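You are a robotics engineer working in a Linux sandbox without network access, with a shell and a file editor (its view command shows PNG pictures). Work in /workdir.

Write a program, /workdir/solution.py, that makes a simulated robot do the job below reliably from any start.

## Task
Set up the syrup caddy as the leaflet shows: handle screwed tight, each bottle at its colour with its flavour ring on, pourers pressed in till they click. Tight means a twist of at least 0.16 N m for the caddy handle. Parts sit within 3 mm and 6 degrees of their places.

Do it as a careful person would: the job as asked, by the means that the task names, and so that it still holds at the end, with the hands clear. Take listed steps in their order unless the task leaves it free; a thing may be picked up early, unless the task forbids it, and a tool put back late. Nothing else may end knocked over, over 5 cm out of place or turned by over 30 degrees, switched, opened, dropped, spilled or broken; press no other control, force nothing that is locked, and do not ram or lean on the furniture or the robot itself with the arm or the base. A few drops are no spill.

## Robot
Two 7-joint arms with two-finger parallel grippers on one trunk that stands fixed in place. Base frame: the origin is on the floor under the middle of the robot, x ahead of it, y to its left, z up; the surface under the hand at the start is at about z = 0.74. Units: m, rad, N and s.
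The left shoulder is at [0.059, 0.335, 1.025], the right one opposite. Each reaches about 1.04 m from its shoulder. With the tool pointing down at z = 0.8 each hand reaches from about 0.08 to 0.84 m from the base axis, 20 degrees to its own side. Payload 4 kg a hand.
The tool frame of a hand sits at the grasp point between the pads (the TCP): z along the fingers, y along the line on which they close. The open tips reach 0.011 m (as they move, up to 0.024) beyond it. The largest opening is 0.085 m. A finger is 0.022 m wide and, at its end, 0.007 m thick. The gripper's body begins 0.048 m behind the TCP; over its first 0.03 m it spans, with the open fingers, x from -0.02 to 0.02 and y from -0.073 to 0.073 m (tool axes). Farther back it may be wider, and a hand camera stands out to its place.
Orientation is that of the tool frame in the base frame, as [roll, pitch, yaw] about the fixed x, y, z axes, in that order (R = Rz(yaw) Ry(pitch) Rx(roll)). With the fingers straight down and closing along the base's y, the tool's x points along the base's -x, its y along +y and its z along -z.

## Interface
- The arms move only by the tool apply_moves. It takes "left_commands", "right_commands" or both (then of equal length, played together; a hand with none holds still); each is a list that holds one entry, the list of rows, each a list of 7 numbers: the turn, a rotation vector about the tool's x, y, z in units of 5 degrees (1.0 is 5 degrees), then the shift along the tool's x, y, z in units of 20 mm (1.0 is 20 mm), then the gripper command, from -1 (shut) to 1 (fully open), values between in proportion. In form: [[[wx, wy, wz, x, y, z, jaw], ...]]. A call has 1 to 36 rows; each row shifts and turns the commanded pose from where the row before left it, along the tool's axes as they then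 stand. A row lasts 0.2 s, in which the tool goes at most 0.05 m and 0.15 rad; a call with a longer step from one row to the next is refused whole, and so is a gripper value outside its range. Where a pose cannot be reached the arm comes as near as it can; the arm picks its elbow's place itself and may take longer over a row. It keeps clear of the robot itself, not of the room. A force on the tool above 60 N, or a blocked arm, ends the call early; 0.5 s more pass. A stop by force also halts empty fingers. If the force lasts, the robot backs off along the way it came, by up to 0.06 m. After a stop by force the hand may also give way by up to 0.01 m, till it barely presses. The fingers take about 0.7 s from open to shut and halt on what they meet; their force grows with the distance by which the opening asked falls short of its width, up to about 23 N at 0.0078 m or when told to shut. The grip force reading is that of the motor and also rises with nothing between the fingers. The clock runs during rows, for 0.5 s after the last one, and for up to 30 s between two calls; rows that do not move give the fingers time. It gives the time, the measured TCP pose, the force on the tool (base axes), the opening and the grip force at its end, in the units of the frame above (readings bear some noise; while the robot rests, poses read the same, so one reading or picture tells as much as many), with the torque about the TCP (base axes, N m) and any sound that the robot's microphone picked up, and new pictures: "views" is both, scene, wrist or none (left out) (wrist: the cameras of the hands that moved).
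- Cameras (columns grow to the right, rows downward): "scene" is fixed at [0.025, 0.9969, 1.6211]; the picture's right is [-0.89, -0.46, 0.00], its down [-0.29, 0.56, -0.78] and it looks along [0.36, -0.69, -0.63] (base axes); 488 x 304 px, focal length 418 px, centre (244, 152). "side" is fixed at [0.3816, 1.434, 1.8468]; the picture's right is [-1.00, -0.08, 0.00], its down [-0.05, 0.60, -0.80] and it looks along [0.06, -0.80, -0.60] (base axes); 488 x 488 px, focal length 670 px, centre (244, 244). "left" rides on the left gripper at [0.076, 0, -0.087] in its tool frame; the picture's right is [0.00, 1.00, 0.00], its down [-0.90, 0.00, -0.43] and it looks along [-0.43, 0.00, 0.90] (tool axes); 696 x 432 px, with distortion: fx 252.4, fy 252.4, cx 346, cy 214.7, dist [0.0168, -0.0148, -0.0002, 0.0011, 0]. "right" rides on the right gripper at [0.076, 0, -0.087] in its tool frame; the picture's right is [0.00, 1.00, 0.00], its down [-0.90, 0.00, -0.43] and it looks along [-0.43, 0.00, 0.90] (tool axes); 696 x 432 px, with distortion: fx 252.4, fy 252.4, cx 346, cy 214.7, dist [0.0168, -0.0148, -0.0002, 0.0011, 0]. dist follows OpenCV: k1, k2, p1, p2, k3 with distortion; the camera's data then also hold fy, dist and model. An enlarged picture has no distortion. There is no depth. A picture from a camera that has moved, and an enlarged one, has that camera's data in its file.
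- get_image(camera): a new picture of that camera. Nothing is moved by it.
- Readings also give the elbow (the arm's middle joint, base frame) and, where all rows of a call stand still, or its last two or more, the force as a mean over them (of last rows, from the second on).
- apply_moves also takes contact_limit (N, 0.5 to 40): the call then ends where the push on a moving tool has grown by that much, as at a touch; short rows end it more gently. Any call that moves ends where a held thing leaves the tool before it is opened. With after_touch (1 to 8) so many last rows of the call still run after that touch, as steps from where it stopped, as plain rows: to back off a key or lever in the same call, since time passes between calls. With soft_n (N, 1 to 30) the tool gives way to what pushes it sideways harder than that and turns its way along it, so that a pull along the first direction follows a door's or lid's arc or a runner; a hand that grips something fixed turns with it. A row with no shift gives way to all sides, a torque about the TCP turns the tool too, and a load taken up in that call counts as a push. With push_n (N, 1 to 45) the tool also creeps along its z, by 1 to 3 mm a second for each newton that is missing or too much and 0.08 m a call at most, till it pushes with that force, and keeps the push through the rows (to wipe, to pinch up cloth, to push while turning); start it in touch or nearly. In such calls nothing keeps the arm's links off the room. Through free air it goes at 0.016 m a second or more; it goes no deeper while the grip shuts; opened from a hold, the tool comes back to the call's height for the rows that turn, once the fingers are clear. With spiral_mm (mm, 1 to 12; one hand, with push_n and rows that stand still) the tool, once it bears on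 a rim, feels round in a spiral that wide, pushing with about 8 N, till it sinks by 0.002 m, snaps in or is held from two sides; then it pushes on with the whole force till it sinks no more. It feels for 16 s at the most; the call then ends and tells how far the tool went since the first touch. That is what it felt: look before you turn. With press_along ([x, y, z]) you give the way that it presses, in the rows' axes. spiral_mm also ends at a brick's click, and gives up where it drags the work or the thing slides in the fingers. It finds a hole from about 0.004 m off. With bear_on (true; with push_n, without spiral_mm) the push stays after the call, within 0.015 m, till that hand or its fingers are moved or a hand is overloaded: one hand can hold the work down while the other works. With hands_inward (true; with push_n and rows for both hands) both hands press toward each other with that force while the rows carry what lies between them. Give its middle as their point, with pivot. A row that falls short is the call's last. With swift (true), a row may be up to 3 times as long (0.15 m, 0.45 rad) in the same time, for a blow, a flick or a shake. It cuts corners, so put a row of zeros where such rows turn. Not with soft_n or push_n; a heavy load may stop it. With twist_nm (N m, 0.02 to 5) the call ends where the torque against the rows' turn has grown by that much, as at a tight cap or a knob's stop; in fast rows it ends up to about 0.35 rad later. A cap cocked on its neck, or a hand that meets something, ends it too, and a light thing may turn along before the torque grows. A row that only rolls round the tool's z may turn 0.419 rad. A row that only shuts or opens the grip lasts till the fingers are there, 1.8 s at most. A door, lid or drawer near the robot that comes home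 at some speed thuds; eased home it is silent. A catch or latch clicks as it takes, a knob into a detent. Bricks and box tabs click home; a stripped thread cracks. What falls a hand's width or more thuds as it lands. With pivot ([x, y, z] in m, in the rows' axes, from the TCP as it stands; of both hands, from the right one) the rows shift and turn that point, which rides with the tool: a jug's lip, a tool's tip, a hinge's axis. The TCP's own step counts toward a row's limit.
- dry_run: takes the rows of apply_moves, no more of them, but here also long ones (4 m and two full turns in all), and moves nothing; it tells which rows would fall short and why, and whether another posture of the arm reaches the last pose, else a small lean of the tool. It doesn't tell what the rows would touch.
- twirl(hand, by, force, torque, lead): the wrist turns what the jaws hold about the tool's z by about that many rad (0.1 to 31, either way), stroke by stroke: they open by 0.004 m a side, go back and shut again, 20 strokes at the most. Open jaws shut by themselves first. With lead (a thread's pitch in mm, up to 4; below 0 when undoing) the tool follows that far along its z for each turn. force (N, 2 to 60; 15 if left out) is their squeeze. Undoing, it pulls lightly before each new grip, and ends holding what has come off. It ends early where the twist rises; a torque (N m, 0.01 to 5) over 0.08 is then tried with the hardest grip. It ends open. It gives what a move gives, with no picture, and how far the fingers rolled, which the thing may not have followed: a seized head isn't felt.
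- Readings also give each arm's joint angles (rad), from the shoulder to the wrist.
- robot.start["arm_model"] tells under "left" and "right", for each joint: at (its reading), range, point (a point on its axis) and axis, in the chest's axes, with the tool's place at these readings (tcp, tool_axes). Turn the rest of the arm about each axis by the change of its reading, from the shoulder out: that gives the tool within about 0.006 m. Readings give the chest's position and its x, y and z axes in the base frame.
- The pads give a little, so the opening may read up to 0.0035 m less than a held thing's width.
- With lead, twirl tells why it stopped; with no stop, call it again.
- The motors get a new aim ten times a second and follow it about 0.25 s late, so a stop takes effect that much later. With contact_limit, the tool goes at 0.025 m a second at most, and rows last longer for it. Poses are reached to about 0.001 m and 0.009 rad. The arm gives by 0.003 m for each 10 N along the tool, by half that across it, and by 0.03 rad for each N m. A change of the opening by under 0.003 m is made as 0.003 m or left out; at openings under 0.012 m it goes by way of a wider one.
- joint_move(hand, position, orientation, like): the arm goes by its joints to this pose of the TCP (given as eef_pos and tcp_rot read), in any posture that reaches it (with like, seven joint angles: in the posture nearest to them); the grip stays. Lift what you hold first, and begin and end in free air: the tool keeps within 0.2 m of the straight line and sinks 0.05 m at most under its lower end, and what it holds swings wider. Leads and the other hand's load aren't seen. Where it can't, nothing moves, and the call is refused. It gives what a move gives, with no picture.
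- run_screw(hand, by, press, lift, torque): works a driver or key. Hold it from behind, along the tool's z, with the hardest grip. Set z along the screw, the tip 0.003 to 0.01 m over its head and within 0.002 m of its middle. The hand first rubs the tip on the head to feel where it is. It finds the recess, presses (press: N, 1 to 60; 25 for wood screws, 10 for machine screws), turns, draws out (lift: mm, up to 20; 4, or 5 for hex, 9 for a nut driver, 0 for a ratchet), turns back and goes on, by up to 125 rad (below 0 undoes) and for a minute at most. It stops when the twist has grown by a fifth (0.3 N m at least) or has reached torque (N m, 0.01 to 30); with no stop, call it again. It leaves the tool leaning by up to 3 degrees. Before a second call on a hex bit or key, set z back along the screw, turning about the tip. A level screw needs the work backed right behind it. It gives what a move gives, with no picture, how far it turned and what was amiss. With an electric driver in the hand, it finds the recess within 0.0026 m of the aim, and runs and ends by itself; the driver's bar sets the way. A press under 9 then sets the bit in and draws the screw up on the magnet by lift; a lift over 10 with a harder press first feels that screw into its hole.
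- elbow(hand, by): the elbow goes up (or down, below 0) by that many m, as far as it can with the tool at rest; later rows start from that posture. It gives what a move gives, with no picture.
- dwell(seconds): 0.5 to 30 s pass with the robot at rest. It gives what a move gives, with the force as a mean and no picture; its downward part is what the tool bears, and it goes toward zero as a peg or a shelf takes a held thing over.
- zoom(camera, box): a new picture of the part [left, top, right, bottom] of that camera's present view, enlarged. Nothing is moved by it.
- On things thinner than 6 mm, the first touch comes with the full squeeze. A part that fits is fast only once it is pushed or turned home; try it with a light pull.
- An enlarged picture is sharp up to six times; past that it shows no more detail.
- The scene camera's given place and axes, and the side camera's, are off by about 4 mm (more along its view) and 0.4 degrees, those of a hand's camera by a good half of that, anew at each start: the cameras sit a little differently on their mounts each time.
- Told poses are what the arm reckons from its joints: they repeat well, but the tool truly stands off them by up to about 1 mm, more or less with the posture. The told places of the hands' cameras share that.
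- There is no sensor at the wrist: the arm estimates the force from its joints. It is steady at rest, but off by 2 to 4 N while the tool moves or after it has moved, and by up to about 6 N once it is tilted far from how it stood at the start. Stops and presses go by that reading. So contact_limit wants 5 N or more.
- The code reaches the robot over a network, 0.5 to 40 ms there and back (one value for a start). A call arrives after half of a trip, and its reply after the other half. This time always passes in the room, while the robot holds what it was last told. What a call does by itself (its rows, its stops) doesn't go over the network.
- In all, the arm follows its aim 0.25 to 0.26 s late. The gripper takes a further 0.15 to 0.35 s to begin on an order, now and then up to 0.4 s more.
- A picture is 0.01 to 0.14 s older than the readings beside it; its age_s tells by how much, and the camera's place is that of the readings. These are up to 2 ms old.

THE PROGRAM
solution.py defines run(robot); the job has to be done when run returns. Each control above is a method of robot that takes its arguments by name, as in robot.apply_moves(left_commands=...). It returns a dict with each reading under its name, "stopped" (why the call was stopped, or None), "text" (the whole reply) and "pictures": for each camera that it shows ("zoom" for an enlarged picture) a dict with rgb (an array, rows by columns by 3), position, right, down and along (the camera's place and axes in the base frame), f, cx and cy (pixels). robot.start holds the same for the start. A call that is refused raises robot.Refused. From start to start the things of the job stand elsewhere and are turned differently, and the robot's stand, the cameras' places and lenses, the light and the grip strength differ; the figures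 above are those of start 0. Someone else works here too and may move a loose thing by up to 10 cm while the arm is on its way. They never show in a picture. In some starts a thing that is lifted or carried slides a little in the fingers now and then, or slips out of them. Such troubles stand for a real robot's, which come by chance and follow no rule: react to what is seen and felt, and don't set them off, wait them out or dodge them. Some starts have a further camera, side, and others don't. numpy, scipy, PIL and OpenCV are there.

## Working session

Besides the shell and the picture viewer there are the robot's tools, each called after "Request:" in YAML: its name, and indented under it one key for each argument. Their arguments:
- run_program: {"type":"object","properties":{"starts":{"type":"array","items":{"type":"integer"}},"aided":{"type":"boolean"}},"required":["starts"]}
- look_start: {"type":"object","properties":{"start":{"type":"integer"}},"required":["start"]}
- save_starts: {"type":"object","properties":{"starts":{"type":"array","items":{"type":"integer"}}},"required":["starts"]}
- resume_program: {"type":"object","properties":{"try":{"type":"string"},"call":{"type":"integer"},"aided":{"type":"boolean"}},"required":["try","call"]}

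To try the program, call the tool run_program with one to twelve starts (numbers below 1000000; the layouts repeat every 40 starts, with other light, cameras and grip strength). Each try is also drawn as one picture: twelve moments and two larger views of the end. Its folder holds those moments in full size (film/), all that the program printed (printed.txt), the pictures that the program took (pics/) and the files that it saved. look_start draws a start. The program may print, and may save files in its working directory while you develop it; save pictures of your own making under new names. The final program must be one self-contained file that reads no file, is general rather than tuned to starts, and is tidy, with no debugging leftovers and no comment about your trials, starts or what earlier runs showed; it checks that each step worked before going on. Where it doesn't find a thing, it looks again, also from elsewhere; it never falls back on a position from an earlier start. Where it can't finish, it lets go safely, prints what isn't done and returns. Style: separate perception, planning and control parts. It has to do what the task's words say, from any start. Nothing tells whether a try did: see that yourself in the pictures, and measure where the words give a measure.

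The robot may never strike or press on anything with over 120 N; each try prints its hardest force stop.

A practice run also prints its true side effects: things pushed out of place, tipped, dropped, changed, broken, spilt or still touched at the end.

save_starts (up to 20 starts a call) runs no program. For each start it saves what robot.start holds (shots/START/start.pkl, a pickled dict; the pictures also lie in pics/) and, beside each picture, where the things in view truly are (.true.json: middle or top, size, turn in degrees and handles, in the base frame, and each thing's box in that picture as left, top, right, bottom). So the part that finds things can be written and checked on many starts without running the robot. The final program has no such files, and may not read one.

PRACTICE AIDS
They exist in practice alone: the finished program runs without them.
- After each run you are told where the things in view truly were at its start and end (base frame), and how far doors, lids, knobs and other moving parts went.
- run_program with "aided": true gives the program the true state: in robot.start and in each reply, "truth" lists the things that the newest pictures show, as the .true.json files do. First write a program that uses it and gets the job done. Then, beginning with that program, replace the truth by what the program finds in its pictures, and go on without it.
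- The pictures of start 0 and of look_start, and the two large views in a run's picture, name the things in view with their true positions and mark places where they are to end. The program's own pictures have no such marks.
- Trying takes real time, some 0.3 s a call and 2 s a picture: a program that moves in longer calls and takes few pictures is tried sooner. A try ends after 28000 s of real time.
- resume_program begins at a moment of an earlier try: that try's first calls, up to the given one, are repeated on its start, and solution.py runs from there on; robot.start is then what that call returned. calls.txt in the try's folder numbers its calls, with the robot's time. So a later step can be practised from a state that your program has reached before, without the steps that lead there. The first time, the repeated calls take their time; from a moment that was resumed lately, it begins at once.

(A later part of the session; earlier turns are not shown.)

```bash
cd /workdir; tail -qn1 runs/018*/log.txt; grep -n "TROUBLE\|MOVED\|thud\|blocked\|60 N\|=====" runs/018_start1/log.txt | cut -c1-170
```

```text
2018.3 #833  END cpu 129 wall 3297
1831.5 #692  END cpu 132 wall 2766
1768.5 #722  END cpu 122 wall 2764
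5:  30.5 #19     MOVED thumb nut [ 0.805 -0.247  1.419] -> [ 0.805 -0.187  1.419] tilt 0
6:  30.5 #20     MOVED thumb nut [ 0.805 -0.187  1.419] -> [ 0.805 -0.247  1.419] tilt 0
7:  30.5 #20     MOVED thumb nut [ 0.805 -0.247  1.419] -> [ 0.805 -0.187  1.419] tilt 0
8:  32.5 #21     MOVED thumb nut [ 0.805 -0.187  1.419] -> [ 0.805 -0.247  1.419] tilt 0
9:  32.5 #22     MOVED thumb nut [ 0.805 -0.247  1.419] -> [ 0.805 -0.187  1.419] tilt 0
10:  32.5 #22     MOVED thumb nut [ 0.805 -0.187  1.419] -> [ 0.805 -0.247  1.419] tilt 0
53: 173.4 #46   > _advance =================== handle None
78: 238.7 #75   > _advance =================== handle None
92: 417.4 #95   > _advance =================== handle None
95: 433.5 #100  > _advance =================== bottle mint
115: 473.0 #125  > _advance =================== bottle mint
118: 485.4 #130  > _advance =================== bottle lemon
127: 518.0 #144    !! TROUBLE in pick the fingers missed the lemon bottle
129: 519.1 #145  > _advance =================== bottle lemon
140: 558.8 #161    !! TROUBLE in pick the fingers missed the lemon bottle
142: 560.0 #162  > _advance =================== bottle lemon
157: 615.3 #187    !! TROUBLE in pick the fingers missed the lemon bottle
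159: 616.5 #188  > _advance =================== bottle lemon
167: 650.1 #200    !! TROUBLE in pick the fingers missed the lemon bottle
169: 651.1 #201  > _advance =================== bottle lemon
187: 725.7 #230    !! TROUBLE in pick the fingers missed the lemon bottle
189: 726.9 #231  > _advance =================== bottle lemon
207: 844.3 #279    MOVED thumb nut [ 0.805 -0.247  1.419] -> [ 0.805 -0.187  1.419] tilt 0
208: 844.3 #279    MOVED thumb nut [ 0.805 -0.187  1.419] -> [ 0.805 -0.247  1.419] tilt 0
209: 844.3 #280    MOVED thumb nut [ 0.805 -0.247  1.419] -> [ 0.805 -0.187  1.419] tilt 0
210: 844.3 #280    MOVED thumb nut [ 0.805 -0.187  1.419] -> [ 0.805 -0.247  1.419] tilt 0
233: 915.4 #312  > _advance =================== bottle lemon
238: 935.7 #320  > _advance =================== bottle grape
260: 994.9 #347  > _advance =================== bottle grape
263:1009.8 #352  > _advance =================== bottle cherry
287:1066.8 #380  > _advance =================== bottle cherry
290:1083.7 #385  > _advance =================== ring mint
309:1138.7 #408  > _advance =================== ring mint
334:1193.3 #439  > _advance =================== ring mint
357:1246.3 #467  > _advance =================== ring mint
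371:1357.1 #503    MOVED thumb nut [ 0.805 -0.247  1.419] -> [ 0.805 -0.187  1.419] tilt 0
372:1357.1 #503    MOVED thumb nut [ 0.805 -0.187  1.419] -> [ 0.805 -0.247  1.419] tilt 0
373:1357.1 #504    MOVED thumb nut [ 0.805 -0.247  1.419] -> [ 0.805 -0.187  1.419] tilt 0
374:1357.1 #504    MOVED thumb nut [ 0.805 -0.187  1.419] -> [ 0.805 -0.247  1.419] tilt 0
375:1358.9 #505    MOVED thumb nut [ 0.805 -0.247  1.419] -> [ 0.805 -0.187  1.419] tilt 0
376:1358.9 #505    MOVED thumb nut [ 0.805 -0.187  1.419] -> [ 0.805 -0.247  1.419] tilt 0
377:1358.9 #506    MOVED thumb nut [ 0.805 -0.247  1.419] -> [ 0.805 -0.187  1.419] tilt 0
378:1358.9 #506    MOVED thumb nut [ 0.805 -0.187  1.419] -> [ 0.805 -0.247  1.419] tilt 0
385:1429.8 #533    MOVED thumb nut [ 0.805 -0.247  1.419] -> [ 0.805 -0.187  1.419] tilt 0
386:1429.8 #534    MOVED thumb nut [ 0.805 -0.187  1.419] -> [ 0.805 -0.247  1.419] tilt 0
387:1429.8 #534    MOVED thumb nut [ 0.805 -0.247  1.419] -> [ 0.805 -0.187  1.419] tilt 0
388:1431.8 #535    MOVED thumb nut [ 0.805 -0.187  1.419] -> [ 0.805 -0.247  1.419] tilt 0
389:1431.8 #536    MOVED thumb nut [ 0.805 -0.247  1.419] -> [ 0.805 -0.187  1.419] tilt 0
390:1431.8 #536    MOVED thumb nut [ 0.805 -0.187  1.419] -> [ 0.805 -0.247  1.419] tilt 0
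399:1459.0 #549   !! TROUBLE in _advance the mint ring was not found
401:1459.0 #549  > _advance =================== ring lemon
427:1504.8 #581  > _advance =================== ring lemon
431:1521.1 #586  > _advance =================== ring grape
455:1576.2 #613    MOVED mint flavour ring [0.638 0.168 0.82 ] -> [0.635 0.168 0.81 ] tilt 73
475:1604.3 #629    !! TROUBLE in put the grape ring would not go in
488:1615.7 #639  > _advance =================== ring grape
514:1670.2 #667  > _advance =================== ring grape
518:1689.5 #673  > _advance =================== ring cherry
539:1729.6 #697  > _advance =================== ring cherry
542:1735.0 #701  > _advance =================== pourer lemon
563:1785.8 #727  > _advance =================== pourer lemon
586:1851.9 #759    !! TROUBLE in slide the hand was held up on its way
604:1866.5 #771  > _advance =================== pourer lemon
621:1904.7 #792    !! TROUBLE in slide the hand was held up on its way
631:1907.0 #793     MOVED syrup caddy [0.63  0.15  0.762] -> [0.617 0.15  0.778] tilt 25
632:1907.0 #793     !! TROUBLE in travel the arm did not arrive: None
638:1908.3 #794     !! TROUBLE in travel the arm did not arrive: stopped (left hand): the force on the tool passed its limit at 76 N (the readings are from after the stop
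642:1910.9 #795     MOVED grape syrup bottle [0.599 0.246 0.832] -> [0.477 0.206 0.762] tilt 90
643:1910.9 #795     MOVED grape flavour ring [0.584 0.246 0.861] -> [0.443 0.192 0.761] tilt 90
644:1910.9 #795     MOVED mint syrup bottle [0.579 0.204 0.835] -> [0.494 0.159 0.762] tilt 90
645:1910.9 #795     MOVED mint flavour ring [0.598 0.168 0.824] -> [0.506 0.129 0.76 ] tilt 90
646:1910.9 #795     MOVED caddy handle [0.591 0.15  0.852] -> [0.512 0.118 0.771] tilt 103
647:1910.9 #795     MOVED syrup caddy [0.617 0.15  0.778] -> [0.586 0.143 0.782] tilt 103
655:1920.9 #804  > _advance =================== pourer lemon
672:1969.7 #824     !! TROUBLE in travel joint_move was refused: it found no way there; nothing moved
677:2006.3 #831    !! TROUBLE in travel joint_move was refused: it found no way there; nothing moved
```

View /workdir/runs/018_start1/film.png

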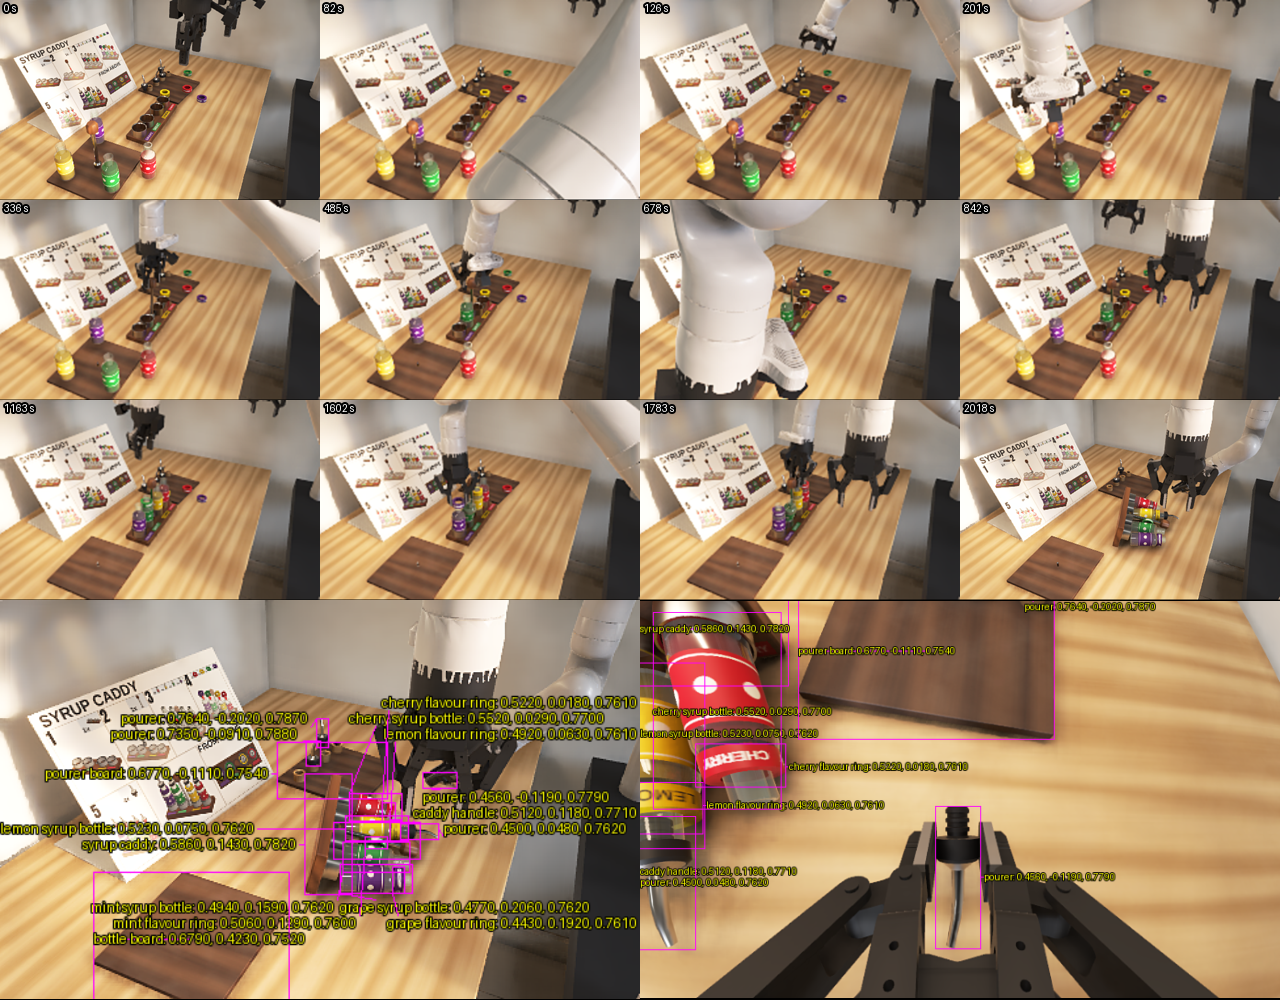

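```bash
cd /workdir; f=runs/018_start1/log.txt; sed -n '53,127p' $f | grep -v "route\|thumb" | cut -c1-175
```

```text
 173.4 #46   > _advance =================== handle None
 201.4 #50    = refound handle/bro m0.66 [0.6791 0.4233 0.8332] t0 h0 ERR[0.1 0.3 2.2] t0 y1 (1.1s)
 201.4 #50    = inspect handle handle/bro m0.66 [0.6799 0.4233 0.8316] t0 h0 ERR[0.9 0.3 0.6] t0 y1 (1.6s)
 201.4 #50    = transfer left h0.143 at [0.68  0.423 0.906] lean 0 cam+0.0 out [0.   0.   0.05] -> caddy [0.637 0.151 0.76 ] 
 201.4 #50    > pick handle
 214.4 #53     . apply l {'contact_limit': 9} [0.6801 0.4234 0.9493] F [1.0, -0.4, 1.9] Tz 0.3 w 0.0432 0.0 
 214.4 #54     = followed handle/bro m0.60 [0.6775 0.424  0.8316] t0 h0 ERR[-1.5  1.   0.6] t0 y1 d[-2.6  0.5  0. ] 
 217.6 #56     . apply l {'contact_limit': 7} [0.6773 0.4232 0.9057] F [0.3, 0.5, 2.5] Tz 0.24 w 0.0432 0.0 
 218.4 #57     . apply l {'contact_limit': 7} [0.6773 0.4232 0.906 ] F [0.4, 0.8, 2.8] Tz 0.29 w 0.0432 0.0 
 221.7 #60     = fit_held handle/bro m0.38 [0.6772 0.4239 0.8733] t0 h0 ERR[-0.8  0.9  0.3] t1 y1 d[-0.2 -0.4  0.3] 0.2deg 
 221.7 #60    > put 
 221.7 #60     = placing left h0.143 at [0.637 0.151 0.915] lean 0 cam+0.0 out [0.    0.    0.054] 
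 226.0 #63     = fit_held handle/bro m0.41 [0.6372 0.1501 0.8934] t0 h-50 ERR[ 0.2  1.1 -0.6] t1 y-49 d[ 0.6 -0.4  0.3] 0.2deg 
 226.0 #64     = followed caddy/lab m0.63 [0.6294 0.1519 0.7617] t0 h0 ERR[-0.6  1.9 -0.3] t0 y0 d[-0.8  1.3  0.2] 
 228.4 #65     . apply l {'contact_limit': 9} [0.6368 0.1521 0.9409] F [0.6, -0.7, -0.6] Tz 0.25 w 0.032 29.0 
 228.4 #66     = fit_held handle/bro m0.41 [0.6362 0.1516 0.8655] t0 h-50 ERR[0.2 1.6 0.5] t0 y-49 d[-0.2 -0.1 -0.3] 0.1deg 
 228.4 #67     = followed caddy/lab m0.64 [0.6294 0.1518 0.762 ] t0 h0 ERR[-0.6  1.8  0. ] t0 y0 d[ 0.  -0.1  0.3] 
 230.2 #68     . apply l {'contact_limit': 7} [0.6376 0.1526 0.9336] F [0.2, 0.6, -0.3] Tz 0.13 w 0.032 28.9 
 230.9 #69     . apply l {'contact_limit': 7} [0.6368 0.151  0.9342] F [-0.1, 0.7, -0.4] Tz 0.11 w 0.032 28.9 
 231.6 #70     . apply l {'contact_limit': 7} [0.6356 0.1505 0.9337] F [0.2, 0.0, -0.7] Tz 0.26 w 0.032 29.1 
 232.4 #71     . apply l {'contact_limit': 7} [0.6365 0.152  0.9337] F [0.2, -0.6, -1.1] Tz 0.31 w 0.032 29.1 
 235.0 #72     . apply l {'contact_limit': 7} [0.6371 0.1513 0.9197] F [0.3, 0.6, 1.9] Tz 0.05 w 0.032 28.2 stopped in row 10 (left hand): touch
 236.5 #73     . apply l {'contact_limit': 7} [0.6371 0.1513 0.9197] F [-0.1, 0.6, 2.0] Tz 0.16 w 0.032 28.7 stopped in row 5 (left hand): touch
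 236.5 #73     = _lower 4.3 mm 
 238.7 #75   > _advance =================== handle None
 254.4 #80    = refound handle/bro m0.68 [0.6367 0.1505 0.8461] t0 h-53 ERR[-0.3  0.5  2.1] t0 y-49 (1.0s)
 254.4 #80    = inspect handle handle/bro m0.68 [0.6367 0.1505 0.8461] t0 h-53 ERR[-0.3  0.5  2.1] t0 y-49 (1.4s)
 254.4 #80    > _screw_tight 
 254.4 #80     = twisting left h0.143 at [0.637 0.15  0.921] lean 0 cam-0.0 out [0.    0.    0.058] by 0 
 268.5 #83     = followed handle/bro m0.60 [0.6363 0.1509 0.8461] t1 h-53 ERR[-0.7  0.9  2.1] t0 y-49 d[-0.3 -0.   0. ] 
 270.3 #84     . apply l {'contact_limit': 9} [0.6373 0.1501 0.9502] F [0.7, 0.5, 1.6] Tz 0.21 w 0.0428 0.1 
 270.3 #85     = followed handle/bro m0.52 [0.6364 0.151  0.8461] t1 h-53 ERR[-0.6  1.   2.1] t0 y-49 d[0.1 0.  0. ] 
 272.2 #86     . apply l {'contact_limit': 7} [0.6382 0.1503 0.9211] F [-0.6, -0.9, 0.5] Tz 0.08 w 0.0428 0.0 
 273.0 #87     . apply l {'contact_limit': 7} [0.6367 0.1507 0.9213] F [0.6, -0.4, 0.0] Tz -0.05 w 0.0428 0.1 
 335.7 #89     . twirl l {'torque': 0.12} [0.637  0.1508 0.9194] F [0.1, 0.5, 1.0] Tz 0.0 w 0.0481 0.2 fingers rolled: 13.963 | strokes: 5
 402.5 #90     . twirl l {'torque': 0.12} [0.6366 0.1511 0.9183] F [0.1, 0.4, -0.9] Tz 0.42 w 0.0476 0.0 fingers rolled: 10.542 | strokes: 6 | stopped: the twist at the wrist 
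 412.1 #92     . apply l {'push_n': 15, 'twist_nm': 0.32} [0.6374 0.149  0.9117] F [-2.0, 1.1, 14.1] Tz 0.37 w 0.0315 28.6 
 414.7 #93     . apply l {'push_n': 15, 'twist_nm': 0.26} [0.6369 0.149  0.909 ] F [0.7, 1.0, 2.1] Tz 0.1 w 0.0313 29.0 stopped in row 10 (left hand): the torque grew by the a
 417.4 #95   > _advance =================== handle None
 433.5 #100   = refound handle/bro m0.68 [0.6368 0.1508 0.843 ] t0 h-52 ERR[-0.2  0.8  3. ] t0 y-49 
 433.5 #100   = inspect handle handle/bro m0.68 [0.6368 0.1508 0.843 ] t0 h-52 ERR[-0.2  0.8  3. ] t0 y-49 (1.3s)
 433.5 #100  > _advance =================== bottle mint
 441.8 #104   = refound bottle/min m0.58 [0.5995 0.4696 0.8118] t1 h-2 ERR[ 0.5 -0.4  2.8] t0 y-75 
 441.8 #104   = inspect mint bottle bottle/min m0.58 [0.6002 0.4699 0.8094] t0 h-2 ERR[ 1.2 -0.1  0.4] t0 y-75 
 441.8 #104   = transfer left h0.104 at [0.6   0.47  0.869] lean 0 cam+0.0 out [0.    0.    0.045] -> caddy [0.636 0.192 0.76 ] 
 441.8 #104   > pick mint bottle
 451.9 #107    . apply l {'contact_limit': 9} [0.6008 0.4702 0.906 ] F [-0.6, -0.6, 0.9] Tz 0.13 w 0.0368 0.1 
 451.9 #108    = followed bottle/min m0.41 [0.5974 0.4697 0.8094] t0 h-2 ERR[-1.6 -0.3  0.4] t0 y-75 d[-2.8 -0.2 -0. ] 
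 455.6 #111    . apply l {'contact_limit': 7} [0.5979 0.4701 0.8685] F [0.0, 0.3, 0.5] Tz 0.33 w 0.0368 0.1 
 458.1 #114    = fit_held bottle/min m0.47 [0.5968 0.4692 0.8467] t0 h-2 ERR[-1.2  0.2  0.7] t0 y-75 d[-0.1  0.6  0. ] 0.1deg 
 458.1 #114   > put 
 458.1 #114    = placing left h0.104 at [0.637 0.192 0.877] lean 0 cam+0.0 out [0.    0.021 0.056] 
 462.0 #117    = fit_held bottle/min m0.47 [0.6366 0.2133 0.8739] t0 h-50 ERR[-0.4  1.3 -0.1] t1 y237 d[ 0.2 -0.4  0.1] 0.2deg 
 462.0 #118    = followed caddy/lab m0.62 [0.6288 0.1519 0.7624] t0 h0 ERR[-1.2  1.9  0.4] t0 y0 d[-0.6  0.1  0.4] 
 464.8 #119    . apply l {'contact_limit': 9} [0.6368 0.192  0.9161] F [-0.5, 1.5, -1.8] Tz 0.27 w 0.0248 29.0 
 464.8 #120    = fit_held bottle/min m0.24 [0.6363 0.1913 0.8564] t0 h-50 ERR[-0.7  1.3 -0.6] t1 y237 d[0.5 0.  0.4] 0.1deg 
 464.8 #121    = followed caddy/lab m0.62 [0.6287 0.1518 0.7627] t0 h0 ERR[-1.3  1.8  0.7] t0 y0 d[-0.1 -0.1  0.3] 
 466.0 #122    . apply l {'contact_limit': 7} [0.6365 0.1924 0.9082] F [-1.0, 1.3, -0.8] Tz 0.3 w 0.0248 28.5 
 470.5 #123    . apply l {'contact_limit': 7} [0.6367 0.1922 0.8776] F [0.6, 1.0, -1.1] Tz 0.07 w 0.0248 28.8 stopped in row 19 (left hand): touch
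 470.5 #123    = _lower -0.7 mm 
 473.0 #125  > _advance =================== bottle mint
 485.4 #130   = refound bottle/min m0.46 [0.6373 0.1895 0.8189] t0 h-49 ERR[ 1.3 -0.5  0.9] t0 y237 
 485.4 #130   = inspect mint bottle bottle/min m0.46 [0.6373 0.1895 0.8189] t0 h-49 ERR[ 1.3 -0.5  0.9] t0 y237 
 485.4 #130  > _advance =================== bottle lemon
 493.3 #134   = refound bottle/lem m0.37 [0.4961 0.7725 0.765 ] t87 h125 ERR[-239.9  282.5  -44. ] t0 y1 
 496.2 #136   = refound bottle/lem m0.40 [0.4938 0.7815 0.7615] t93 h122 ERR[-242.2  291.5  -47.5] t0 y1 
 496.2 #136   = inspect lemon bottle bottle/lem m0.40 [0.4938 0.7815 0.7615] t93 h122 ERR[-242.2  291.5  -47.5] t0 y1 
 496.2 #136   = transfer left h0.104 at [0.456 0.833 0.771] lean 56 cam+0.8 out [0.    0.    0.052] -> caddy [0.636 0.112 0.761] 
 496.2 #136   > pick lemon bottle
 507.6 #140    = followed bottle/lem m0.40 [0.4907 0.7849 0.7615] t93 h122 ERR[-245.3  294.9  -47.5] t0 y1 d[-3.2  3.4 -0. ] 
 511.1 #142    . apply l {'contact_limit': 7} [0.453  0.8365 0.7715] F [0.0, 0.2, 0.2] Tz 0.15 w 0.0363 0.0 
 518.0 #144    !! TROUBLE in pick the fingers missed the lemon bottle
```

```bash
cd /workdir; f=runs/018_start1/log.txt; sed -n '290,345p;542,640p' $f | grep -v "route\|thumb" | cut -c1-165
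```

```text
1083.7 #385  > _advance =================== ring mint
1103.9 #389   = refound ring/min m0.65 [ 0.6497 -0.2675  0.7483] t1 h9 ERR[-0.3  0.5  1.3] t0 y-15 
1103.9 #389   = inspect mint ring ring/min m0.65 [ 0.65   -0.2677  0.7477] t0 h9 ERR[-0.   0.3  0.7] t0 y-15 
1103.9 #389   = transfer left h0.009 at [ 0.647 -0.258  0.768] lean 30 cam+0.5 out [0.    0.    0.035] -> caddy [0.635 0.191 0.844] 
1103.9 #389   > pick mint ring
1116.7 #392    = followed ring/min m0.77 [ 0.6489 -0.2676  0.7476] t0 h9 ERR[-1.1  0.4  0.6] t0 y-15 d[-1.1  0.1 -0.1] 
1119.4 #394    . apply l {'contact_limit': 7} [ 0.6454 -0.2573  0.767 ] F [0.1, 0.2, 2.3] Tz 0.36 w 0.0531 0.0 
1122.4 #397    = fit_held ring/min m0.68 [ 0.6477 -0.2692  0.7835] t5 h8 ERR[-1.3 -0.2  0.5] t0 y-15 d[ 1.8  1.2 -0.3] 4.7deg 
1122.4 #397   > put 
1122.4 #397    = placing left h0.009 at [0.635 0.201 0.871] lean 25 cam+0.4 out [0.    0.021 0.065] 
1127.5 #400    = fit_held ring/min m0.57 [0.6361 0.2117 0.9168] t0 h0 ERR[-0.9 -0.3  0.8] t5 y-23 d[ 0.5  0.  -0.3] 0.1deg 
1127.5 #401    = followed caddy/lab m0.58 [0.6286 0.1515 0.7633] t0 h0 ERR[-1.4  1.5  1.3] t0 y0 d[0.3 0.6 0. ] 
1129.5 #402    . apply l {'contact_limit': 9} [0.6341 0.2019 0.9177] F [-0.9, 1.3, 0.9] Tz 0.16 w 0.0405 28.8 
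1129.5 #403    = fit_held ring/min m0.67 [0.6352 0.1917 0.8984] t0 h0 ERR[-0.8 -0.3  1.4] t5 y-23 d[-0.4 -0.3 -0.1] 0.3deg 
1129.5 #404    = followed caddy/lab m0.55 [0.6285 0.1515 0.7633] t0 h0 ERR[-1.5  1.5  1.3] t0 y0 d[-0.1  0.   0.1] 
1130.7 #405    . apply l {'contact_limit': 7} [0.6344 0.2023 0.9103] F [0.0, 0.7, 2.0] Tz 0.35 w 0.0405 28.9 
1136.1 #406    . apply l {'contact_limit': 7} [0.6348 0.201  0.8707] F [-0.3, 0.4, 2.2] Tz 0.27 w 0.0405 29.0 stopped in row 24 (left hand): touch
1136.1 #406    = _lower 0.1 mm 
1138.7 #408  > _advance =================== ring mint
1154.3 #413   = refound ring/min m0.59 [0.6362 0.191  0.8545] t30 h-140 ERR[-0.8  1.   4.5] t0 y-23 
1154.3 #413   = inspect mint ring ring/min m0.59 [0.6362 0.191  0.8545] t30 h-140 ERR[-0.8  1.   4.5] t0 y-23 
1154.3 #413   = transfer left h0.009 at [0.63  0.194 0.876] lean 20 cam+0.1 out [0.007 0.    0.055] -> caddy [0.636 0.191 0.844] (1.9s)
1154.3 #413   > pick mint ring
1169.7 #417    . apply l {'contact_limit': 9} [0.6295 0.194  0.916 ] F [0.8, 1.4, 0.9] Tz 0.24 w 0.0536 0.0 
1169.7 #418    = followed ring/min m0.54 [0.6364 0.1903 0.8545] t30 h-140 ERR[-0.6  0.3  4.5] t0 y-23 d[ 0.2 -0.8 -0. ] 
1172.3 #419    . apply l {'contact_limit': 7} [0.6299 0.1946 0.8755] F [0.4, 0.6, 0.9] Tz 0.29 w 0.0536 0.2 
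1176.4 #423    = fit_held ring/min m0.26 [0.6347 0.19   0.8936] t24 h-149 ERR[-3.3 -0.  10.6] t20 y-26 d[2.1 0.4 1.1] 7.0deg 
1176.4 #423   > put 
1176.4 #423    = placing left h0.009 at [0.634 0.204 0.872] lean 30 cam+0.5 out [0.    0.021 0.065] 
1179.6 #426    = fit_held ring/min m0.32 [0.6359 0.2107 0.8976] t10 h-111 ERR[-1.1  1.7 -8.4] t24 y-7 d[-6.5  0.5 18.5] 10.5deg 
1179.6 #427    = followed caddy/lab m0.55 [0.6285 0.1516 0.7634] t0 h0 ERR[-1.5  1.6  1.4] t0 y0 d[0.  0.1 0. ] 
1179.6 #427    = placing left h0.009 at [0.636 0.199 0.894] lean 20 cam+0.3 out [0.    0.021 0.065] 
1182.2 #430    = fit_held ring/min m0.36 [0.6358 0.2126 0.916 ] t0 h-120 ERR[-0.2  3.6 -8. ] t13 y-16 d[-0.3  0.1 -0.4] 0.1deg 
1182.2 #431    = followed caddy/lab m0.52 [0.629  0.1517 0.7634] t0 h0 ERR[-1.   1.7  1.4] t0 y0 d[0.4 0.1 0. ] 
1184.3 #432    . apply l {'contact_limit': 9} [0.6362 0.2001 0.9416] F [0.1, 1.1, -2.0] Tz 0.29 w 0.0239 28.8 
1184.3 #433    = fit_held ring/min m0.37 [0.6354 0.1937 0.9002] t1 h-120 ERR[-0.6  2.7 -6.8] t10 y-15 d[-0.5  0.1 -0.6] 0.2deg 
1184.3 #434    = followed caddy/lab m0.56 [0.6291 0.1517 0.7634] t0 h0 ERR[-0.9  1.7  1.4] t0 y0 d[0.1 0.  0. ] 
1185.5 #435    . apply l {'contact_limit': 7} [0.6372 0.1979 0.9323] F [-0.6, 2.1, -1.0] Tz 0.2 w 0.0239 29.2 
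1189.1 #436    . apply l {'contact_limit': 7} [0.6377 0.1983 0.9081] F [-1.4, 0.8, -0.1] Tz 0.33 w 0.0239 29.1 stopped in row 15 (left hand): touch
1190.4 #437    . apply l {'contact_limit': 7} [0.6376 0.1984 0.9081] F [-1.5, 1.0, 0.7] Tz 0.37 w 0.0239 29.0 stopped in row 4 (left hand): touch
1190.4 #437    = _lower 15.3 mm 
1193.3 #439  > _advance =================== ring mint
1209.0 #443   = refound ring/min m0.64 [0.6369 0.2154 0.8673] t24 h91 ERR[-0.1 -0.6  1.3] t24 y-17 
1209.0 #443   = inspect mint ring ring/min m0.64 [0.6369 0.2154 0.8673] t24 h91 ERR[-0.1 -0.6  1.3] t24 y-17 
1209.0 #443   = transfer left h0.009 at [0.637 0.223 0.884] lean 24 cam+0.4 out [0.    0.    0.039] -> caddy [0.636 0.192 0.844] 
1209.0 #443   > pick mint ring
1222.4 #446    = followed ring/min m0.59 [0.6357 0.2155 0.8672] t24 h91 ERR[-1.3 -0.5  1.2] t24 y-17 d[-1.2  0.1 -0.1] 
1225.4 #448    . apply l {'contact_limit': 7} [0.6357 0.2232 0.8828] F [-0.6, 0.6, 1.8] Tz 0.3 w 0.0536 0.1 
1226.1 #449    . apply l {'contact_limit': 7} [0.6357 0.2233 0.8844] F [-0.7, 0.4, 2.0] Tz 0.42 w 0.0536 0.2 
1228.8 #452    = fit_held ring/min m0.59 [0.6349 0.2149 0.9056] t24 h91 ERR[-1.1 -0.1  0.6] t24 y-15 d[-0.5  0.8  0.6] 0.2deg 
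1228.8 #452   > put 
1228.8 #452    = placing left h0.009 at [0.637 0.191 0.871] lean 0 cam-0.0 out [0.    0.017 0.084] 
1231.8 #455    = fit_held ring/min m0.56 [0.6368 0.2086 0.9351] t1 h110 ERR[-1.2  0.6  0.1] t1 y-13 d[0.1 0.2 0. ] 0.4deg 
1735.0 #701  > _advance =================== pourer lemon
1744.9 #705   = refound pourer/bla m0.63 [ 0.7295 -0.1435  0.789 ] t0 h1 ERR[0.5 1.5 1. ] t0 y-7 
1744.9 #705   = inspect pourer 2 pourer/bla m0.63 [ 0.7299 -0.1435  0.7878] t0 h-6 ERR[ 0.9  1.5 -0.2] t0 y-7 (1.3s)
1744.9 #705   = transfer right h0.022 at [ 0.729 -0.147  0.794] lean 10 cam+0.2 out [0.    0.    0.075] -> caddy [0.637 0.111 0.861] 
1744.9 #705   > pick pourer 2
1756.3 #710    = followed pourer/bla m0.51 [ 0.7279 -0.1429  0.7877] t0 h-6 ERR[-1.1  2.1 -0.3] t0 y-7 d[-2.   0.7 -0. ] 
1761.1 #712    . apply r {'contact_limit': 7} [ 0.7273 -0.1467  0.795 ] F [1.3, 0.1, -1.0] Tz -0.04 w 0.0416 0.0 
1764.3 #715    = fit_held pourer/bla m0.28 [ 0.7286 -0.1433  0.8643] t0 h-6 ERR[1.6 0.7 0.3] t0 y-6 d[-0.1 -0.2 -0.7] 0.3deg 
1764.3 #715   > put 
1764.3 #715    = placing right h0.022 at [0.637 0.108 0.904] lean 10 cam+0.2 out [-0.008 -0.008  0.056] 
1767.3 #718    = fit_held pourer/bla m0.25 [0.6293 0.1029 0.953 ] t0 h-0 ERR[ 1.3  0.9 -0. ] t1 y0 d[ 0.2  0.  -0.2] 0.3deg 
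1767.3 #719    = followed caddy/lab m0.48 [0.6287 0.1513 0.7633] t0 h-0 ERR[-1.3  1.3  1.3] t0 y0 d[-1.6  0.3 -0.4] 
1769.8 #720    . apply r {'contact_limit': 9} [0.6352 0.1076 0.9343] F [1.0, -1.8, -3.0] Tz 0.08 w 0.0292 28.8 
1769.8 #721    = fit_held pourer/bla m0.28 [0.6354 0.1114 0.9283] t0 h-0 ERR[0.4 1.4 1.3] t0 y0 d[ 0.1 -0.3 -0.6] 0.1deg 
1769.8 #722    = followed caddy/lab m0.35 [0.6283 0.1512 0.7633] t0 h-0 ERR[-1.7  1.2  1.3] t0 y0 d[-0.3 -0.2 -0.1] 
1771.3 #723    . apply r {'contact_limit': 7} [0.6355 0.1075 0.9252] F [0.4, -1.2, -1.4] Tz -0.02 w 0.0292 29.0 
1775.1 #724    . apply r {'contact_limit': 7} [0.6365 0.1078 0.9032] F [-0.1, -2.7, 0.0] Tz -0.09 w 0.0292 28.9 stopped in row 16 (right hand): touch
1775.1 #724    = _lower 0.9 mm 
1783.4 #725   . apply r {'contact_limit': 26} [0.6386 0.1097 0.9017] F [-0.8, -2.0, -0.8] Tz 0.02 w 0.0297 28.9 heard: snap | stopped in row 36 (right hand): touch
1785.8 #727  > _advance =================== pourer lemon
1797.1 #732   = refound pourer/bla m0.42 [0.6374 0.1107 0.8943] t0 h2 ERR[-0.6  0.7 -0.7] t0 y0 
1805.5 #734   = refound pourer/bla m0.32 [0.6375 0.1107 0.8941] t0 h1 ERR[-0.5  0.7 -0.9] t0 y0 (1.0s)
1805.5 #734   = inspect pourer 2 None (2.0s)
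1805.5 #734   > look_round [0.6391 0.1137 0.77  ]
1819.5 #738    = followed caddy/lab m0.63 [0.6302 0.1503 0.7628] t0 h-0 ERR[0.2 0.3 0.8] t0 y0 d[ 1.8 -0.9 -0.5] 
1819.5 #738    = followed board/woo m0.44 [0.6804 0.4233 0.7388] t0 h1 d[ 0.3 -1.7 -0.2] 
1819.5 #738    = followed board/woo m0.61 [ 0.6757 -0.11    0.7397] t0 h-7 d[-0.4  1.2  0.1] 
1819.5 #738   = _leads pourer 2 0.23 [ 0.748 -0.033  0.755] t114 ; 0.20 [0.697 0.075 0.755] t111 (1.2s)
1828.4 #742   = refound pourer/bla m0.62 [ 0.7589 -0.0233  0.7871] t4 h1 ERR[-1.1  0.7  0.1] t4 y156 
1828.4 #742   = inspect pourer 2 pourer/bla m0.63 [ 0.7585 -0.0235  0.787 ] t0 h130 ERR[-1.5  0.5  0. ] t4 y156 (1.0s)
1828.4 #742   = transfer right h0.022 at [ 0.755 -0.025  0.794] lean 10 cam+0.2 out [0.    0.    0.075] -> caddy [0.637 0.11  0.86 ] (1.1s)
1828.4 #742   > pick pourer 2
1835.1 #745    = followed pourer/bla m0.45 [ 0.7584 -0.0215  0.787 ] t0 h130 ERR[-1.6  2.5  0. ] t4 y156 d[-0.1  1.9  0. ] 
1841.1 #749    . apply r {'contact_limit': 7} [ 0.7537 -0.0241  0.7925] F [0.8, -1.1, -1.9] Tz 0.09 w 0.0412 0.1 
1841.9 #750    . apply r {'contact_limit': 7} [ 0.7547 -0.0235  0.7935] F [1.6, -1.0, -0.3] Tz 0.06 w 0.0412 0.0 
1845.1 #753    = fit_held pourer/bla m0.22 [ 0.758  -0.0217  0.8622] t0 h130 ERR[-1.  -0.7 -0.8] t4 y154 d[-0.2 -0.1 -0.1] 0.1deg 
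1845.1 #753   > put 
1845.1 #753    = placing right h0.022 at [0.636 0.106 0.902] lean 10 cam+0.2 out [-0.008 -0.008  0.056] 
1848.9 #756    = fit_held pourer/bla m0.30 [0.6284 0.1019 0.9473] t1 h170 ERR[-0.6 -1.1 -5.7] t4 y194 d[-1.7 -0.3  4.9] 0.8deg 
1848.9 #757    = followed caddy/lab m0.46 [0.6287 0.1517 0.7627] t0 h-0 ERR[-1.3  1.7  0.7] t0 y0 d[-1.4  1.4 -0.1] 
1850.7 #758    . apply r {'contact_limit': 9} [0.6309 0.1009 0.9575] F [0.1, -1.5, -1.5] Tz -0.08 w 0.0248 29.0 stopped in row 2 (right hand): touch
1851.9 #759    . apply r {'contact_limit': 9} [0.6324 0.1027 0.9576] F [0.4, -1.0, 0.4] Tz 0.0 w 0.0248 28.7 stopped in row 2 (right hand): touch
1851.9 #759    !! TROUBLE in slide the hand was held up on its way
1851.9 #759  > make_safe 
1851.9 #759   > set_down 
1851.9 #759    = placing NONE 
1851.9 #759    = placing NONE 
1851.9 #759    = placing NONE 
1851.9 #759    = placing right h0.022 at [0.472 0.118 0.788] lean 11 cam+0.2 out [0.    0.    0.022] 
1851.9 #759    > put 
1851.9 #759     = placing right h0.022 at [0.472 0.118 0.788] lean 11 cam+0.2 out [0.    0.    0.022] 
1856.1 #762     = fit_held pourer/bla m0.39 [0.4693 0.1214 0.7944] t13 h109 ERR[ 0.3 -1.6 -9.6] t3 y234 d[-8.2 -0.4  1.5] 12.5deg 
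1857.6 #763     . apply r {'contact_limit': 9} [0.4734 0.1156 0.8049] F [0.6, -0.5, -1.8] Tz -0.07 w 0.0248 29.0 
1857.6 #764     = fit_held pourer/bla m0.40 [0.4702 0.1223 0.7904] t0 h-150 ERR[-0.8  0.3 -9.6] t9 y235 d[-0.1 -0.   0.3] 0.3deg 
1858.8 #765     . apply r {'contact_limit': 7} [0.4737 0.1148 0.7956] F [0.9, -1.0, -1.5] Tz -0.02 w 0.0248 28.6 
1859.5 #766     . apply r {'contact_limit': 7} [0.4737 0.1148 0.7956] F [0.7, -1.2, -1.6] Tz -0.03 w 0.0248 28.6 
1860.2 #767     . apply r {'contact_limit': 7} [0.4732 0.1145 0.7968] F [0.8, -0.5, -2.1] Tz -0.03 w 0.0248 28.9 
1863.1 #768     . apply r {'contact_limit': 7} [0.4733 0.1144 0.7812] F [1.2, -1.9, 0.4] Tz -0.03 w 0.0248 28.9 stopped in row 12 (right hand): touch
1863.1 #768     = _lower -9.2 mm 
1866.5 #771  > _advance =================== pourer lemon
1873.7 #775   = refound pourer/bla m0.41 [0.4688 0.1269 0.7762] t0 h-1 ERR[-0.2 -0.1  0.2] t0 y235 
1876.7 #777   = refound pourer/bla m0.46 [0.4688 0.1268 0.7762] t0 h0 ERR[-0.2 -0.2  0.2] t0 y235 
1876.7 #777   = inspect pourer 2 pourer/bla m0.49 [0.4689 0.1268 0.776 ] t0 h-124 ERR[-0.1 -0.2 -0. ] t0 y235 (1.7s)
1876.7 #777   = transfer left h0.022 at [0.469 0.127 0.783] lean 0 cam+0.0 out [0.    0.    0.075] -> caddy [0.636 0.112 0.86 ] 
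1876.7 #777   > pick pourer 2
1887.5 #781    = followed pourer/bla m0.45 [0.4699 0.1265 0.7761] t0 h-124 ERR[ 0.9 -0.5  0.1] t0 y235 d[ 1.  -0.3  0.1] 
1891.1 #782    . apply l {'contact_limit': 7} [0.4682 0.126  0.783 ] F [0.0, 1.0, 2.4] Tz 0.1 w 0.0421 0.0 
1891.9 #783    . apply l {'contact_limit': 7} [0.4703 0.1271 0.7832] F [-1.0, 0.7, 1.7] Tz 0.13 w 0.0421 0.0 
1895.3 #786    = fit_held pourer/bla m0.40 [0.4702 0.1276 0.8516] t0 h-124 ERR[ 1.2 -0.4 -0.4] t0 y233 d[-0.   0.4  0.2] 0.2deg 
1895.3 #786   > put 
1895.3 #786    = placing left h0.022 at [0.636 0.112 0.903] lean 0 cam+0.0 out [-0.008 -0.008  0.056] 
1901.7 #789    = fit_held pourer/bla m0.36 [0.6267 0.1023 0.9519] t0 h-0 ERR[-1.3  0.3 -0.1] t0 y-2 d[ 0.6  0.9 -0.1] 0.2deg 
1901.7 #790    = followed caddy/lab m0.61 [0.629  0.1512 0.763 ] t0 h-0 ERR[-1.   1.2  1. ] t0 y0 d[ 0.3 -0.5  0.3] 
1903.5 #791    . apply l {'contact_limit': 9} [0.6299 0.1044 0.9584] F [-1.6, 0.4, 3.2] Tz 0.2 w 0.0248 28.7 stopped in row 2 (left hand): touch
1904.7 #792    . apply l {'contact_limit': 9} [0.6312 0.105  0.958 ] F [-1.5, 0.2, 0.9] Tz 0.26 w 0.0248 28.7 stopped in row 2 (left hand): touch
1904.7 #792    !! TROUBLE in slide the hand was held up on its way
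1904.7 #792  > make_safe 
1904.7 #792   > set_down 
1904.7 #792    = placing NONE 
1904.7 #792    = placing NONE 
1904.7 #792    = placing NONE 
1904.7 #792    = placing left h0.022 at [0.471 0.122 0.783] lean 0 cam+0.0 out [0.    0.    0.022] 
1904.7 #792    > put 
1904.7 #792     = placing left h0.022 at [0.47  0.123 0.783] lean 0 cam+0.0 out [0.    0.    0.022] 
1907.0 #793     MOVED syrup caddy [0.63  0.15  0.762] -> [0.617 0.15  0.778] tilt 25
1907.0 #793     !! TROUBLE in travel the arm did not arrive: None
1907.0 #793    = placing left h0.022 at [0.47  0.243 0.783] lean 0 cam+0.0 out [0.    0.    0.022] 
1907.0 #793    > put 
1907.0 #793     = placing left h0.022 at [0.471 0.242 0.783] lean 0 cam+0.0 out [0.    0.    0.022] 
1908.3 #794     . joint l  [0.529  0.1144 0.9438] F [-0.3, 0.5, 4.2] Tz 0.12 w 0.026 28.9 stopped (left hand): the force on the tool passed its limit at 76 N (the re
1908.3 #794     POSTURE [ 0.1974 -0.0746 -0.0326 -0.432   0.0157  0.4384 -0.3633]
1908.3 #794     !! TROUBLE in travel the arm did not arrive: stopped (left hand): the force on the tool passed its limit at 76 N (the readings are from after the sto
1908.3 #794    = placing left h0.022 at [0.471 0.001 0.783] lean 0 cam+0.0 out [0.    0.    0.022] 
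1908.3 #794    > put 
```

```bash
cd /workdir; for s in 1 25 26; do f=runs/018_start$s/log.txt; echo "== $s"; grep "_leads" $f | head -10 | cut -c14-150 | grep -i "lemon b\|pourer"; awk '/= take_stock/{p=1} /> _advance/{if(p)exit} p' $f | grep -i "lemon b\|pourer [0-9]" | cut -c1-130; done; f=runs/018_start26/log.txt; grep -n "TROUBLE\|thud\|passed\|= pourer\|None (" $f | cut -c1-130;  grep -n "TROUBLE\|None (" runs/018_start25/log.txt | cut -c1-130
```

```text
== 1
 = _leads lemon bottle 0.41 [0.49  0.745 0.763] t95 ; 0.39 [0.422 0.754 0.762] t91 ; 0.29 [ 0.664 -0.028  0.799] t4 (2.2s)
 = _leads pourer 1 0.50 [ 0.735 -0.091  0.773] t1 ; 0.50 [ 0.729 -0.144  0.773] t1 ; 0.43 [ 0.759 -0.024  0.772] t4 ; 0.35 [ 0.764 -0.202
    lemon bottle bottle/lem m0.39 [0.4979 0.7709 0.7638] t90 h123 ERR[-238.1  280.9  -45.2] t0 y1
    pourer 1 pourer/bla m0.60 [ 0.7359 -0.0907  0.7878] t0 h-8 ERR[-0.1  0.3 -0.2] t0 y-7
    pourer 2 pourer/bla m0.59 [ 0.7286 -0.1439  0.7876] t0 h-21 ERR[-0.4  1.1 -0.4] t0 y-7
    pourer 3 pourer/bla m0.56 [ 0.7593 -0.0231  0.7874] t0 h157 ERR[-0.7  0.9  0.4] t4 y156
    pourer 4 pourer/bla m0.53 [ 0.7641 -0.2017  0.7875] t0 h141 ERR[-0.9  0.3  0.5] t0 y143 (42.8s)
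== 25
 = _leads lemon bottle 0.47 [0.431 0.685 0.763] t90 ; 0.46 [0.618 0.434 0.801] t0 ; 0.28 [ 0.582 -0.085  0.787] t4 ; 0.21 [0.516 0.06  0.
 = _leads pourer 1 0.56 [ 0.632 -0.14   0.772] t1 ; 0.46 [ 0.657 -0.201  0.772] t3 ; 0.37 [ 0.653 -0.042  0.761] t0 ; 0.33 [ 0.703 -0.253
    lemon bottle bottle/lem m0.47 [0.4412 0.6836 0.7629] t90 h-5 ERR[-175.8  248.6  -46.1] t0 y-1
    pourer 1 pourer/bla m0.56 [ 0.6324 -0.14    0.7857] t1 h-0 ERR[ 2.4  1.  -2.3] t0 y0
    pourer 2 pourer/bla m0.57 [ 0.6569 -0.2007  0.7874] t0 h-75 ERR[0.9 1.3 0.4] t3 y-78
    pourer 4 pourer/bla m0.43 [ 0.704  -0.252   0.7755] t0 h-23 ERR[ 3.   2.  -0.5] t0 y-24
    pourer 3 pourer/bla m0.47 [ 0.6531 -0.1997  0.7871] t0 h-72 ERR[-2.9  2.3  0.1] t3 y-78 (62.1s)
== 26
 = _leads lemon bottle 0.47 [0.685 0.384 0.799] t0 ; 0.22 [0.56  0.011 0.762] t102 ; 0.20 [ 0.604 -0.136  0.801] t1 (3.5s)
 = _leads pourer 1 0.44 [ 0.68  -0.19   0.773] t1 ; 0.42 [ 0.68  -0.244  0.774] t1 ; 0.31 [ 0.694 -0.338  0.762] t1 ; 0.25 [ 0.658 -0.089
    lemon bottle bottle/lem m0.47 [0.6846 0.3845 0.8091] t0 h-0 ERR[1.6 0.5 0.1] t0 y0
    pourer 1 pourer/bla m0.49 [ 0.68   -0.1905  0.787 ] t0 h-7 ERR[ 0.   0.5 -1. ] t0 y0
    pourer 2 pourer/bla m0.54 [ 0.6795 -0.2438  0.7875] t0 h0 ERR[-0.5  1.2 -0.5] t0 y0
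    pourer 3 pourer/bla m0.53 [ 0.6938 -0.3379  0.7764] t0 h-28 ERR[-0.2  1.1  0.4] t0 y-30
    pourer 4 pourer/bla m0.48 [ 0.6573 -0.0884  0.7763] t0 h58 ERR[-0.7  0.6  0.3] t0 y59 (51.6s)
309:1066.1 #389    !! TROUBLE in pick the grape ring is no longer where it was
366:1196.4 #458  > _advance =================== pourer mint
392:1256.2 #490  > _advance =================== pourer mint
396:1278.6 #497  > _advance =================== pourer lemon
419:1333.9 #523  > _advance =================== pourer lemon
422:1353.3 #530   = inspect pourer 2 None (1.5s)
452:1506.7 #592    !! TROUBLE in slide the hand was held up on its way
463:1508.7 #593     !! TROUBLE in travel the arm did not arrive: None
467:1509.9 #594     . joint r  [0.4933 0.0089 0.9439] F [-0.6, -3.3, 12.1] Tz 0.27 w 0.0251 32.8 stopped (right hand): the force o
468:1509.9 #594     !! TROUBLE in travel the arm did not arrive: stopped (right hand): the force on the tool passed its limit at 8
478:1511.2 #595     . joint r  [0.4665 0.0137 0.9372] F [-3.9, -5.3, 9.6] Tz 0.21 w 0.0251 33.1 stopped (right hand): the force on
480:1511.2 #595     !! TROUBLE in travel the arm did not arrive: stopped (right hand): the force on the tool passed its limit at 6
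483:1514.4 #597    . apply r  [0.4692 0.0117 0.9386] F [0.5, 1.0, 2.2] Tz -0.1 w 0.0419 0.4 heard: thud
485:1517.6 #600  > _advance =================== pourer lemon
506:1564.3 #625    !! TROUBLE in travel joint_move was refused: it found no way there; nothing moved
507:1576.1 #629    !! TROUBLE in travel the arm did not arrive: None
519:1590.3 #637     !! TROUBLE in slide the hand was held up on its way
528:1596.5 #644     !! TROUBLE in slide the hand was held up on its way
535:1600.2 #646     !! TROUBLE in travel joint_move was refused: it found no way there; nothing moved
537:1600.2 #646     !! TROUBLE in travel joint_move was refused: it found no way there; nothing moved
539:1603.5 #648     !! TROUBLE in travel joint_move was refused: it found no way there; nothing moved
549:1621.6 #661  > _advance =================== pourer lemon
552:1640.0 #667   = inspect pourer 2 None (1.1s)
559:1659.4 #677   = inspect pourer 2 None (1.2s)
577:1764.4 #720    !! TROUBLE in slide the hand was held up on its way
32: 188.0 #51    = inspect pourer 3 None (2.3s)
36: 217.9 #57    = inspect pourer 3 None (2.1s)
40: 238.0 #64    = inspect pourer 3 None (2.2s)
43: 248.7 #69    = inspect pourer 3 None (1.2s)
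158: 729.7 #206    !! TROUBLE in pick the fingers missed the lemon bottle
164: 756.4 #214   = inspect lemon bottle None (1.1s)
172: 792.4 #230   = inspect lemon bottle None (1.0s)
175: 811.0 #236   = inspect lemon bottle None (1.1s)
210: 950.2 #304   = inspect grape bottle None (1.1s)
344:1302.2 #472    !! TROUBLE in pick the cherry ring is no longer where it was
```

```bash
cd /workdir; cat tmp/show.py; ls runs/018_start1/fits | grep -v held | sed -n '1,400p' | tr '\n' ' ' | cut -c1-1500
```

```text
exec(open('/workdir/dev/pv.py').read())
run=sys.argv[1]; ims=[]; lab=[]
for n in sys.argv[3:]:
    raw=n.endswith('r'); n=n.rstrip('r')
    fs=sorted(glob.glob(f'/workdir/runs/{run}/fits/{int(n):03d}_*.pkl')); L=[load(f) for f in fs]
    for i,v in enumerate(L[0][0]):
        img=draw(v,[])
        for V,T,A,_ in L if not raw else []:
            if T: img=draw(v,[(T[1].model,T[1].pose)],A,img)
        ims.append(img); lab.append(n)
c=int(sys.argv[2]); mont(ims,'/workdir/tmp/m.png',c,696 if c<3 else 520,labels=lab)
022_followed.pkl 022_survey.pkl 027_refound.pkl 029_refound.pkl 034_refound.pkl 038_refound.pkl 042_refound.pkl 046_refound.pkl 050_refound.pkl 054_followed.pkl 064_followed.pkl 067_followed.pkl 080_refound.pkl 083_followed.pkl 085_followed.pkl 100_refound.pkl 104_refound.pkl 108_followed.pkl 118_followed.pkl 121_followed.pkl 130_refound.pkl 134_refound.pkl 136_refound.pkl 140_followed.pkl 150_refound.pkl 152_refound.pkl 156_followed.pkl 167_refound.pkl 169_refound.pkl 177_refound.pkl 179_refound.pkl 183_followed.pkl 192_refound.pkl 194_refound.pkl 197_followed.pkl 205_refound.pkl 207_refound.pkl 215_refound.pkl 217_refound.pkl 221_refound.pkl 223_refound.pkl 226_followed.pkl 236_refound.pkl 238_refound.pkl 246_refound.pkl 248_refound.pkl 252_refound.pkl 254_refound.pkl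 258_refound.pkl 260_refound.pkl 286_followed.pkl 286_survey.pkl 291_refound.pkl 295_followed.pkl 305_followed.pkl 308_followed.pkl 318_refound.pkl 320_refound.pkl 325_refound.pkl 329_followed.pkl 339_followed.pkl 342_followed.pkl 352_refound.pkl 356_refound.pkl 360_followed.pkl 370_followed.pkl 373_followed.pkl 385_refound.pkl 389_refound.pkl 392_followed.pkl 401_followed.pkl 404_followed.pkl 413_refound.pkl 418_followed.pkl 427_followed.pkl 431_followed.pkl 434_followed.pkl 443_refound.pkl 446_followed.pkl 456_followed.pkl 459_followed.pkl 472_refound.pkl 474_refound.pkl 479_followed.pkl 484_refound.pkl 510_followed.pkl 510_survey.pkl 514_refound.pkl 540_followed.pkl 540_survey.pkl 544_refound.pkl 549_refound
```

```bash
cd /workdir; export OMP_NUM_THREADS=1 OPENBLAS_NUM_THREADS=1; python3 tmp/show.py 018_start1 3 134r 413r 734r 753r
```

```text
(no output)
```

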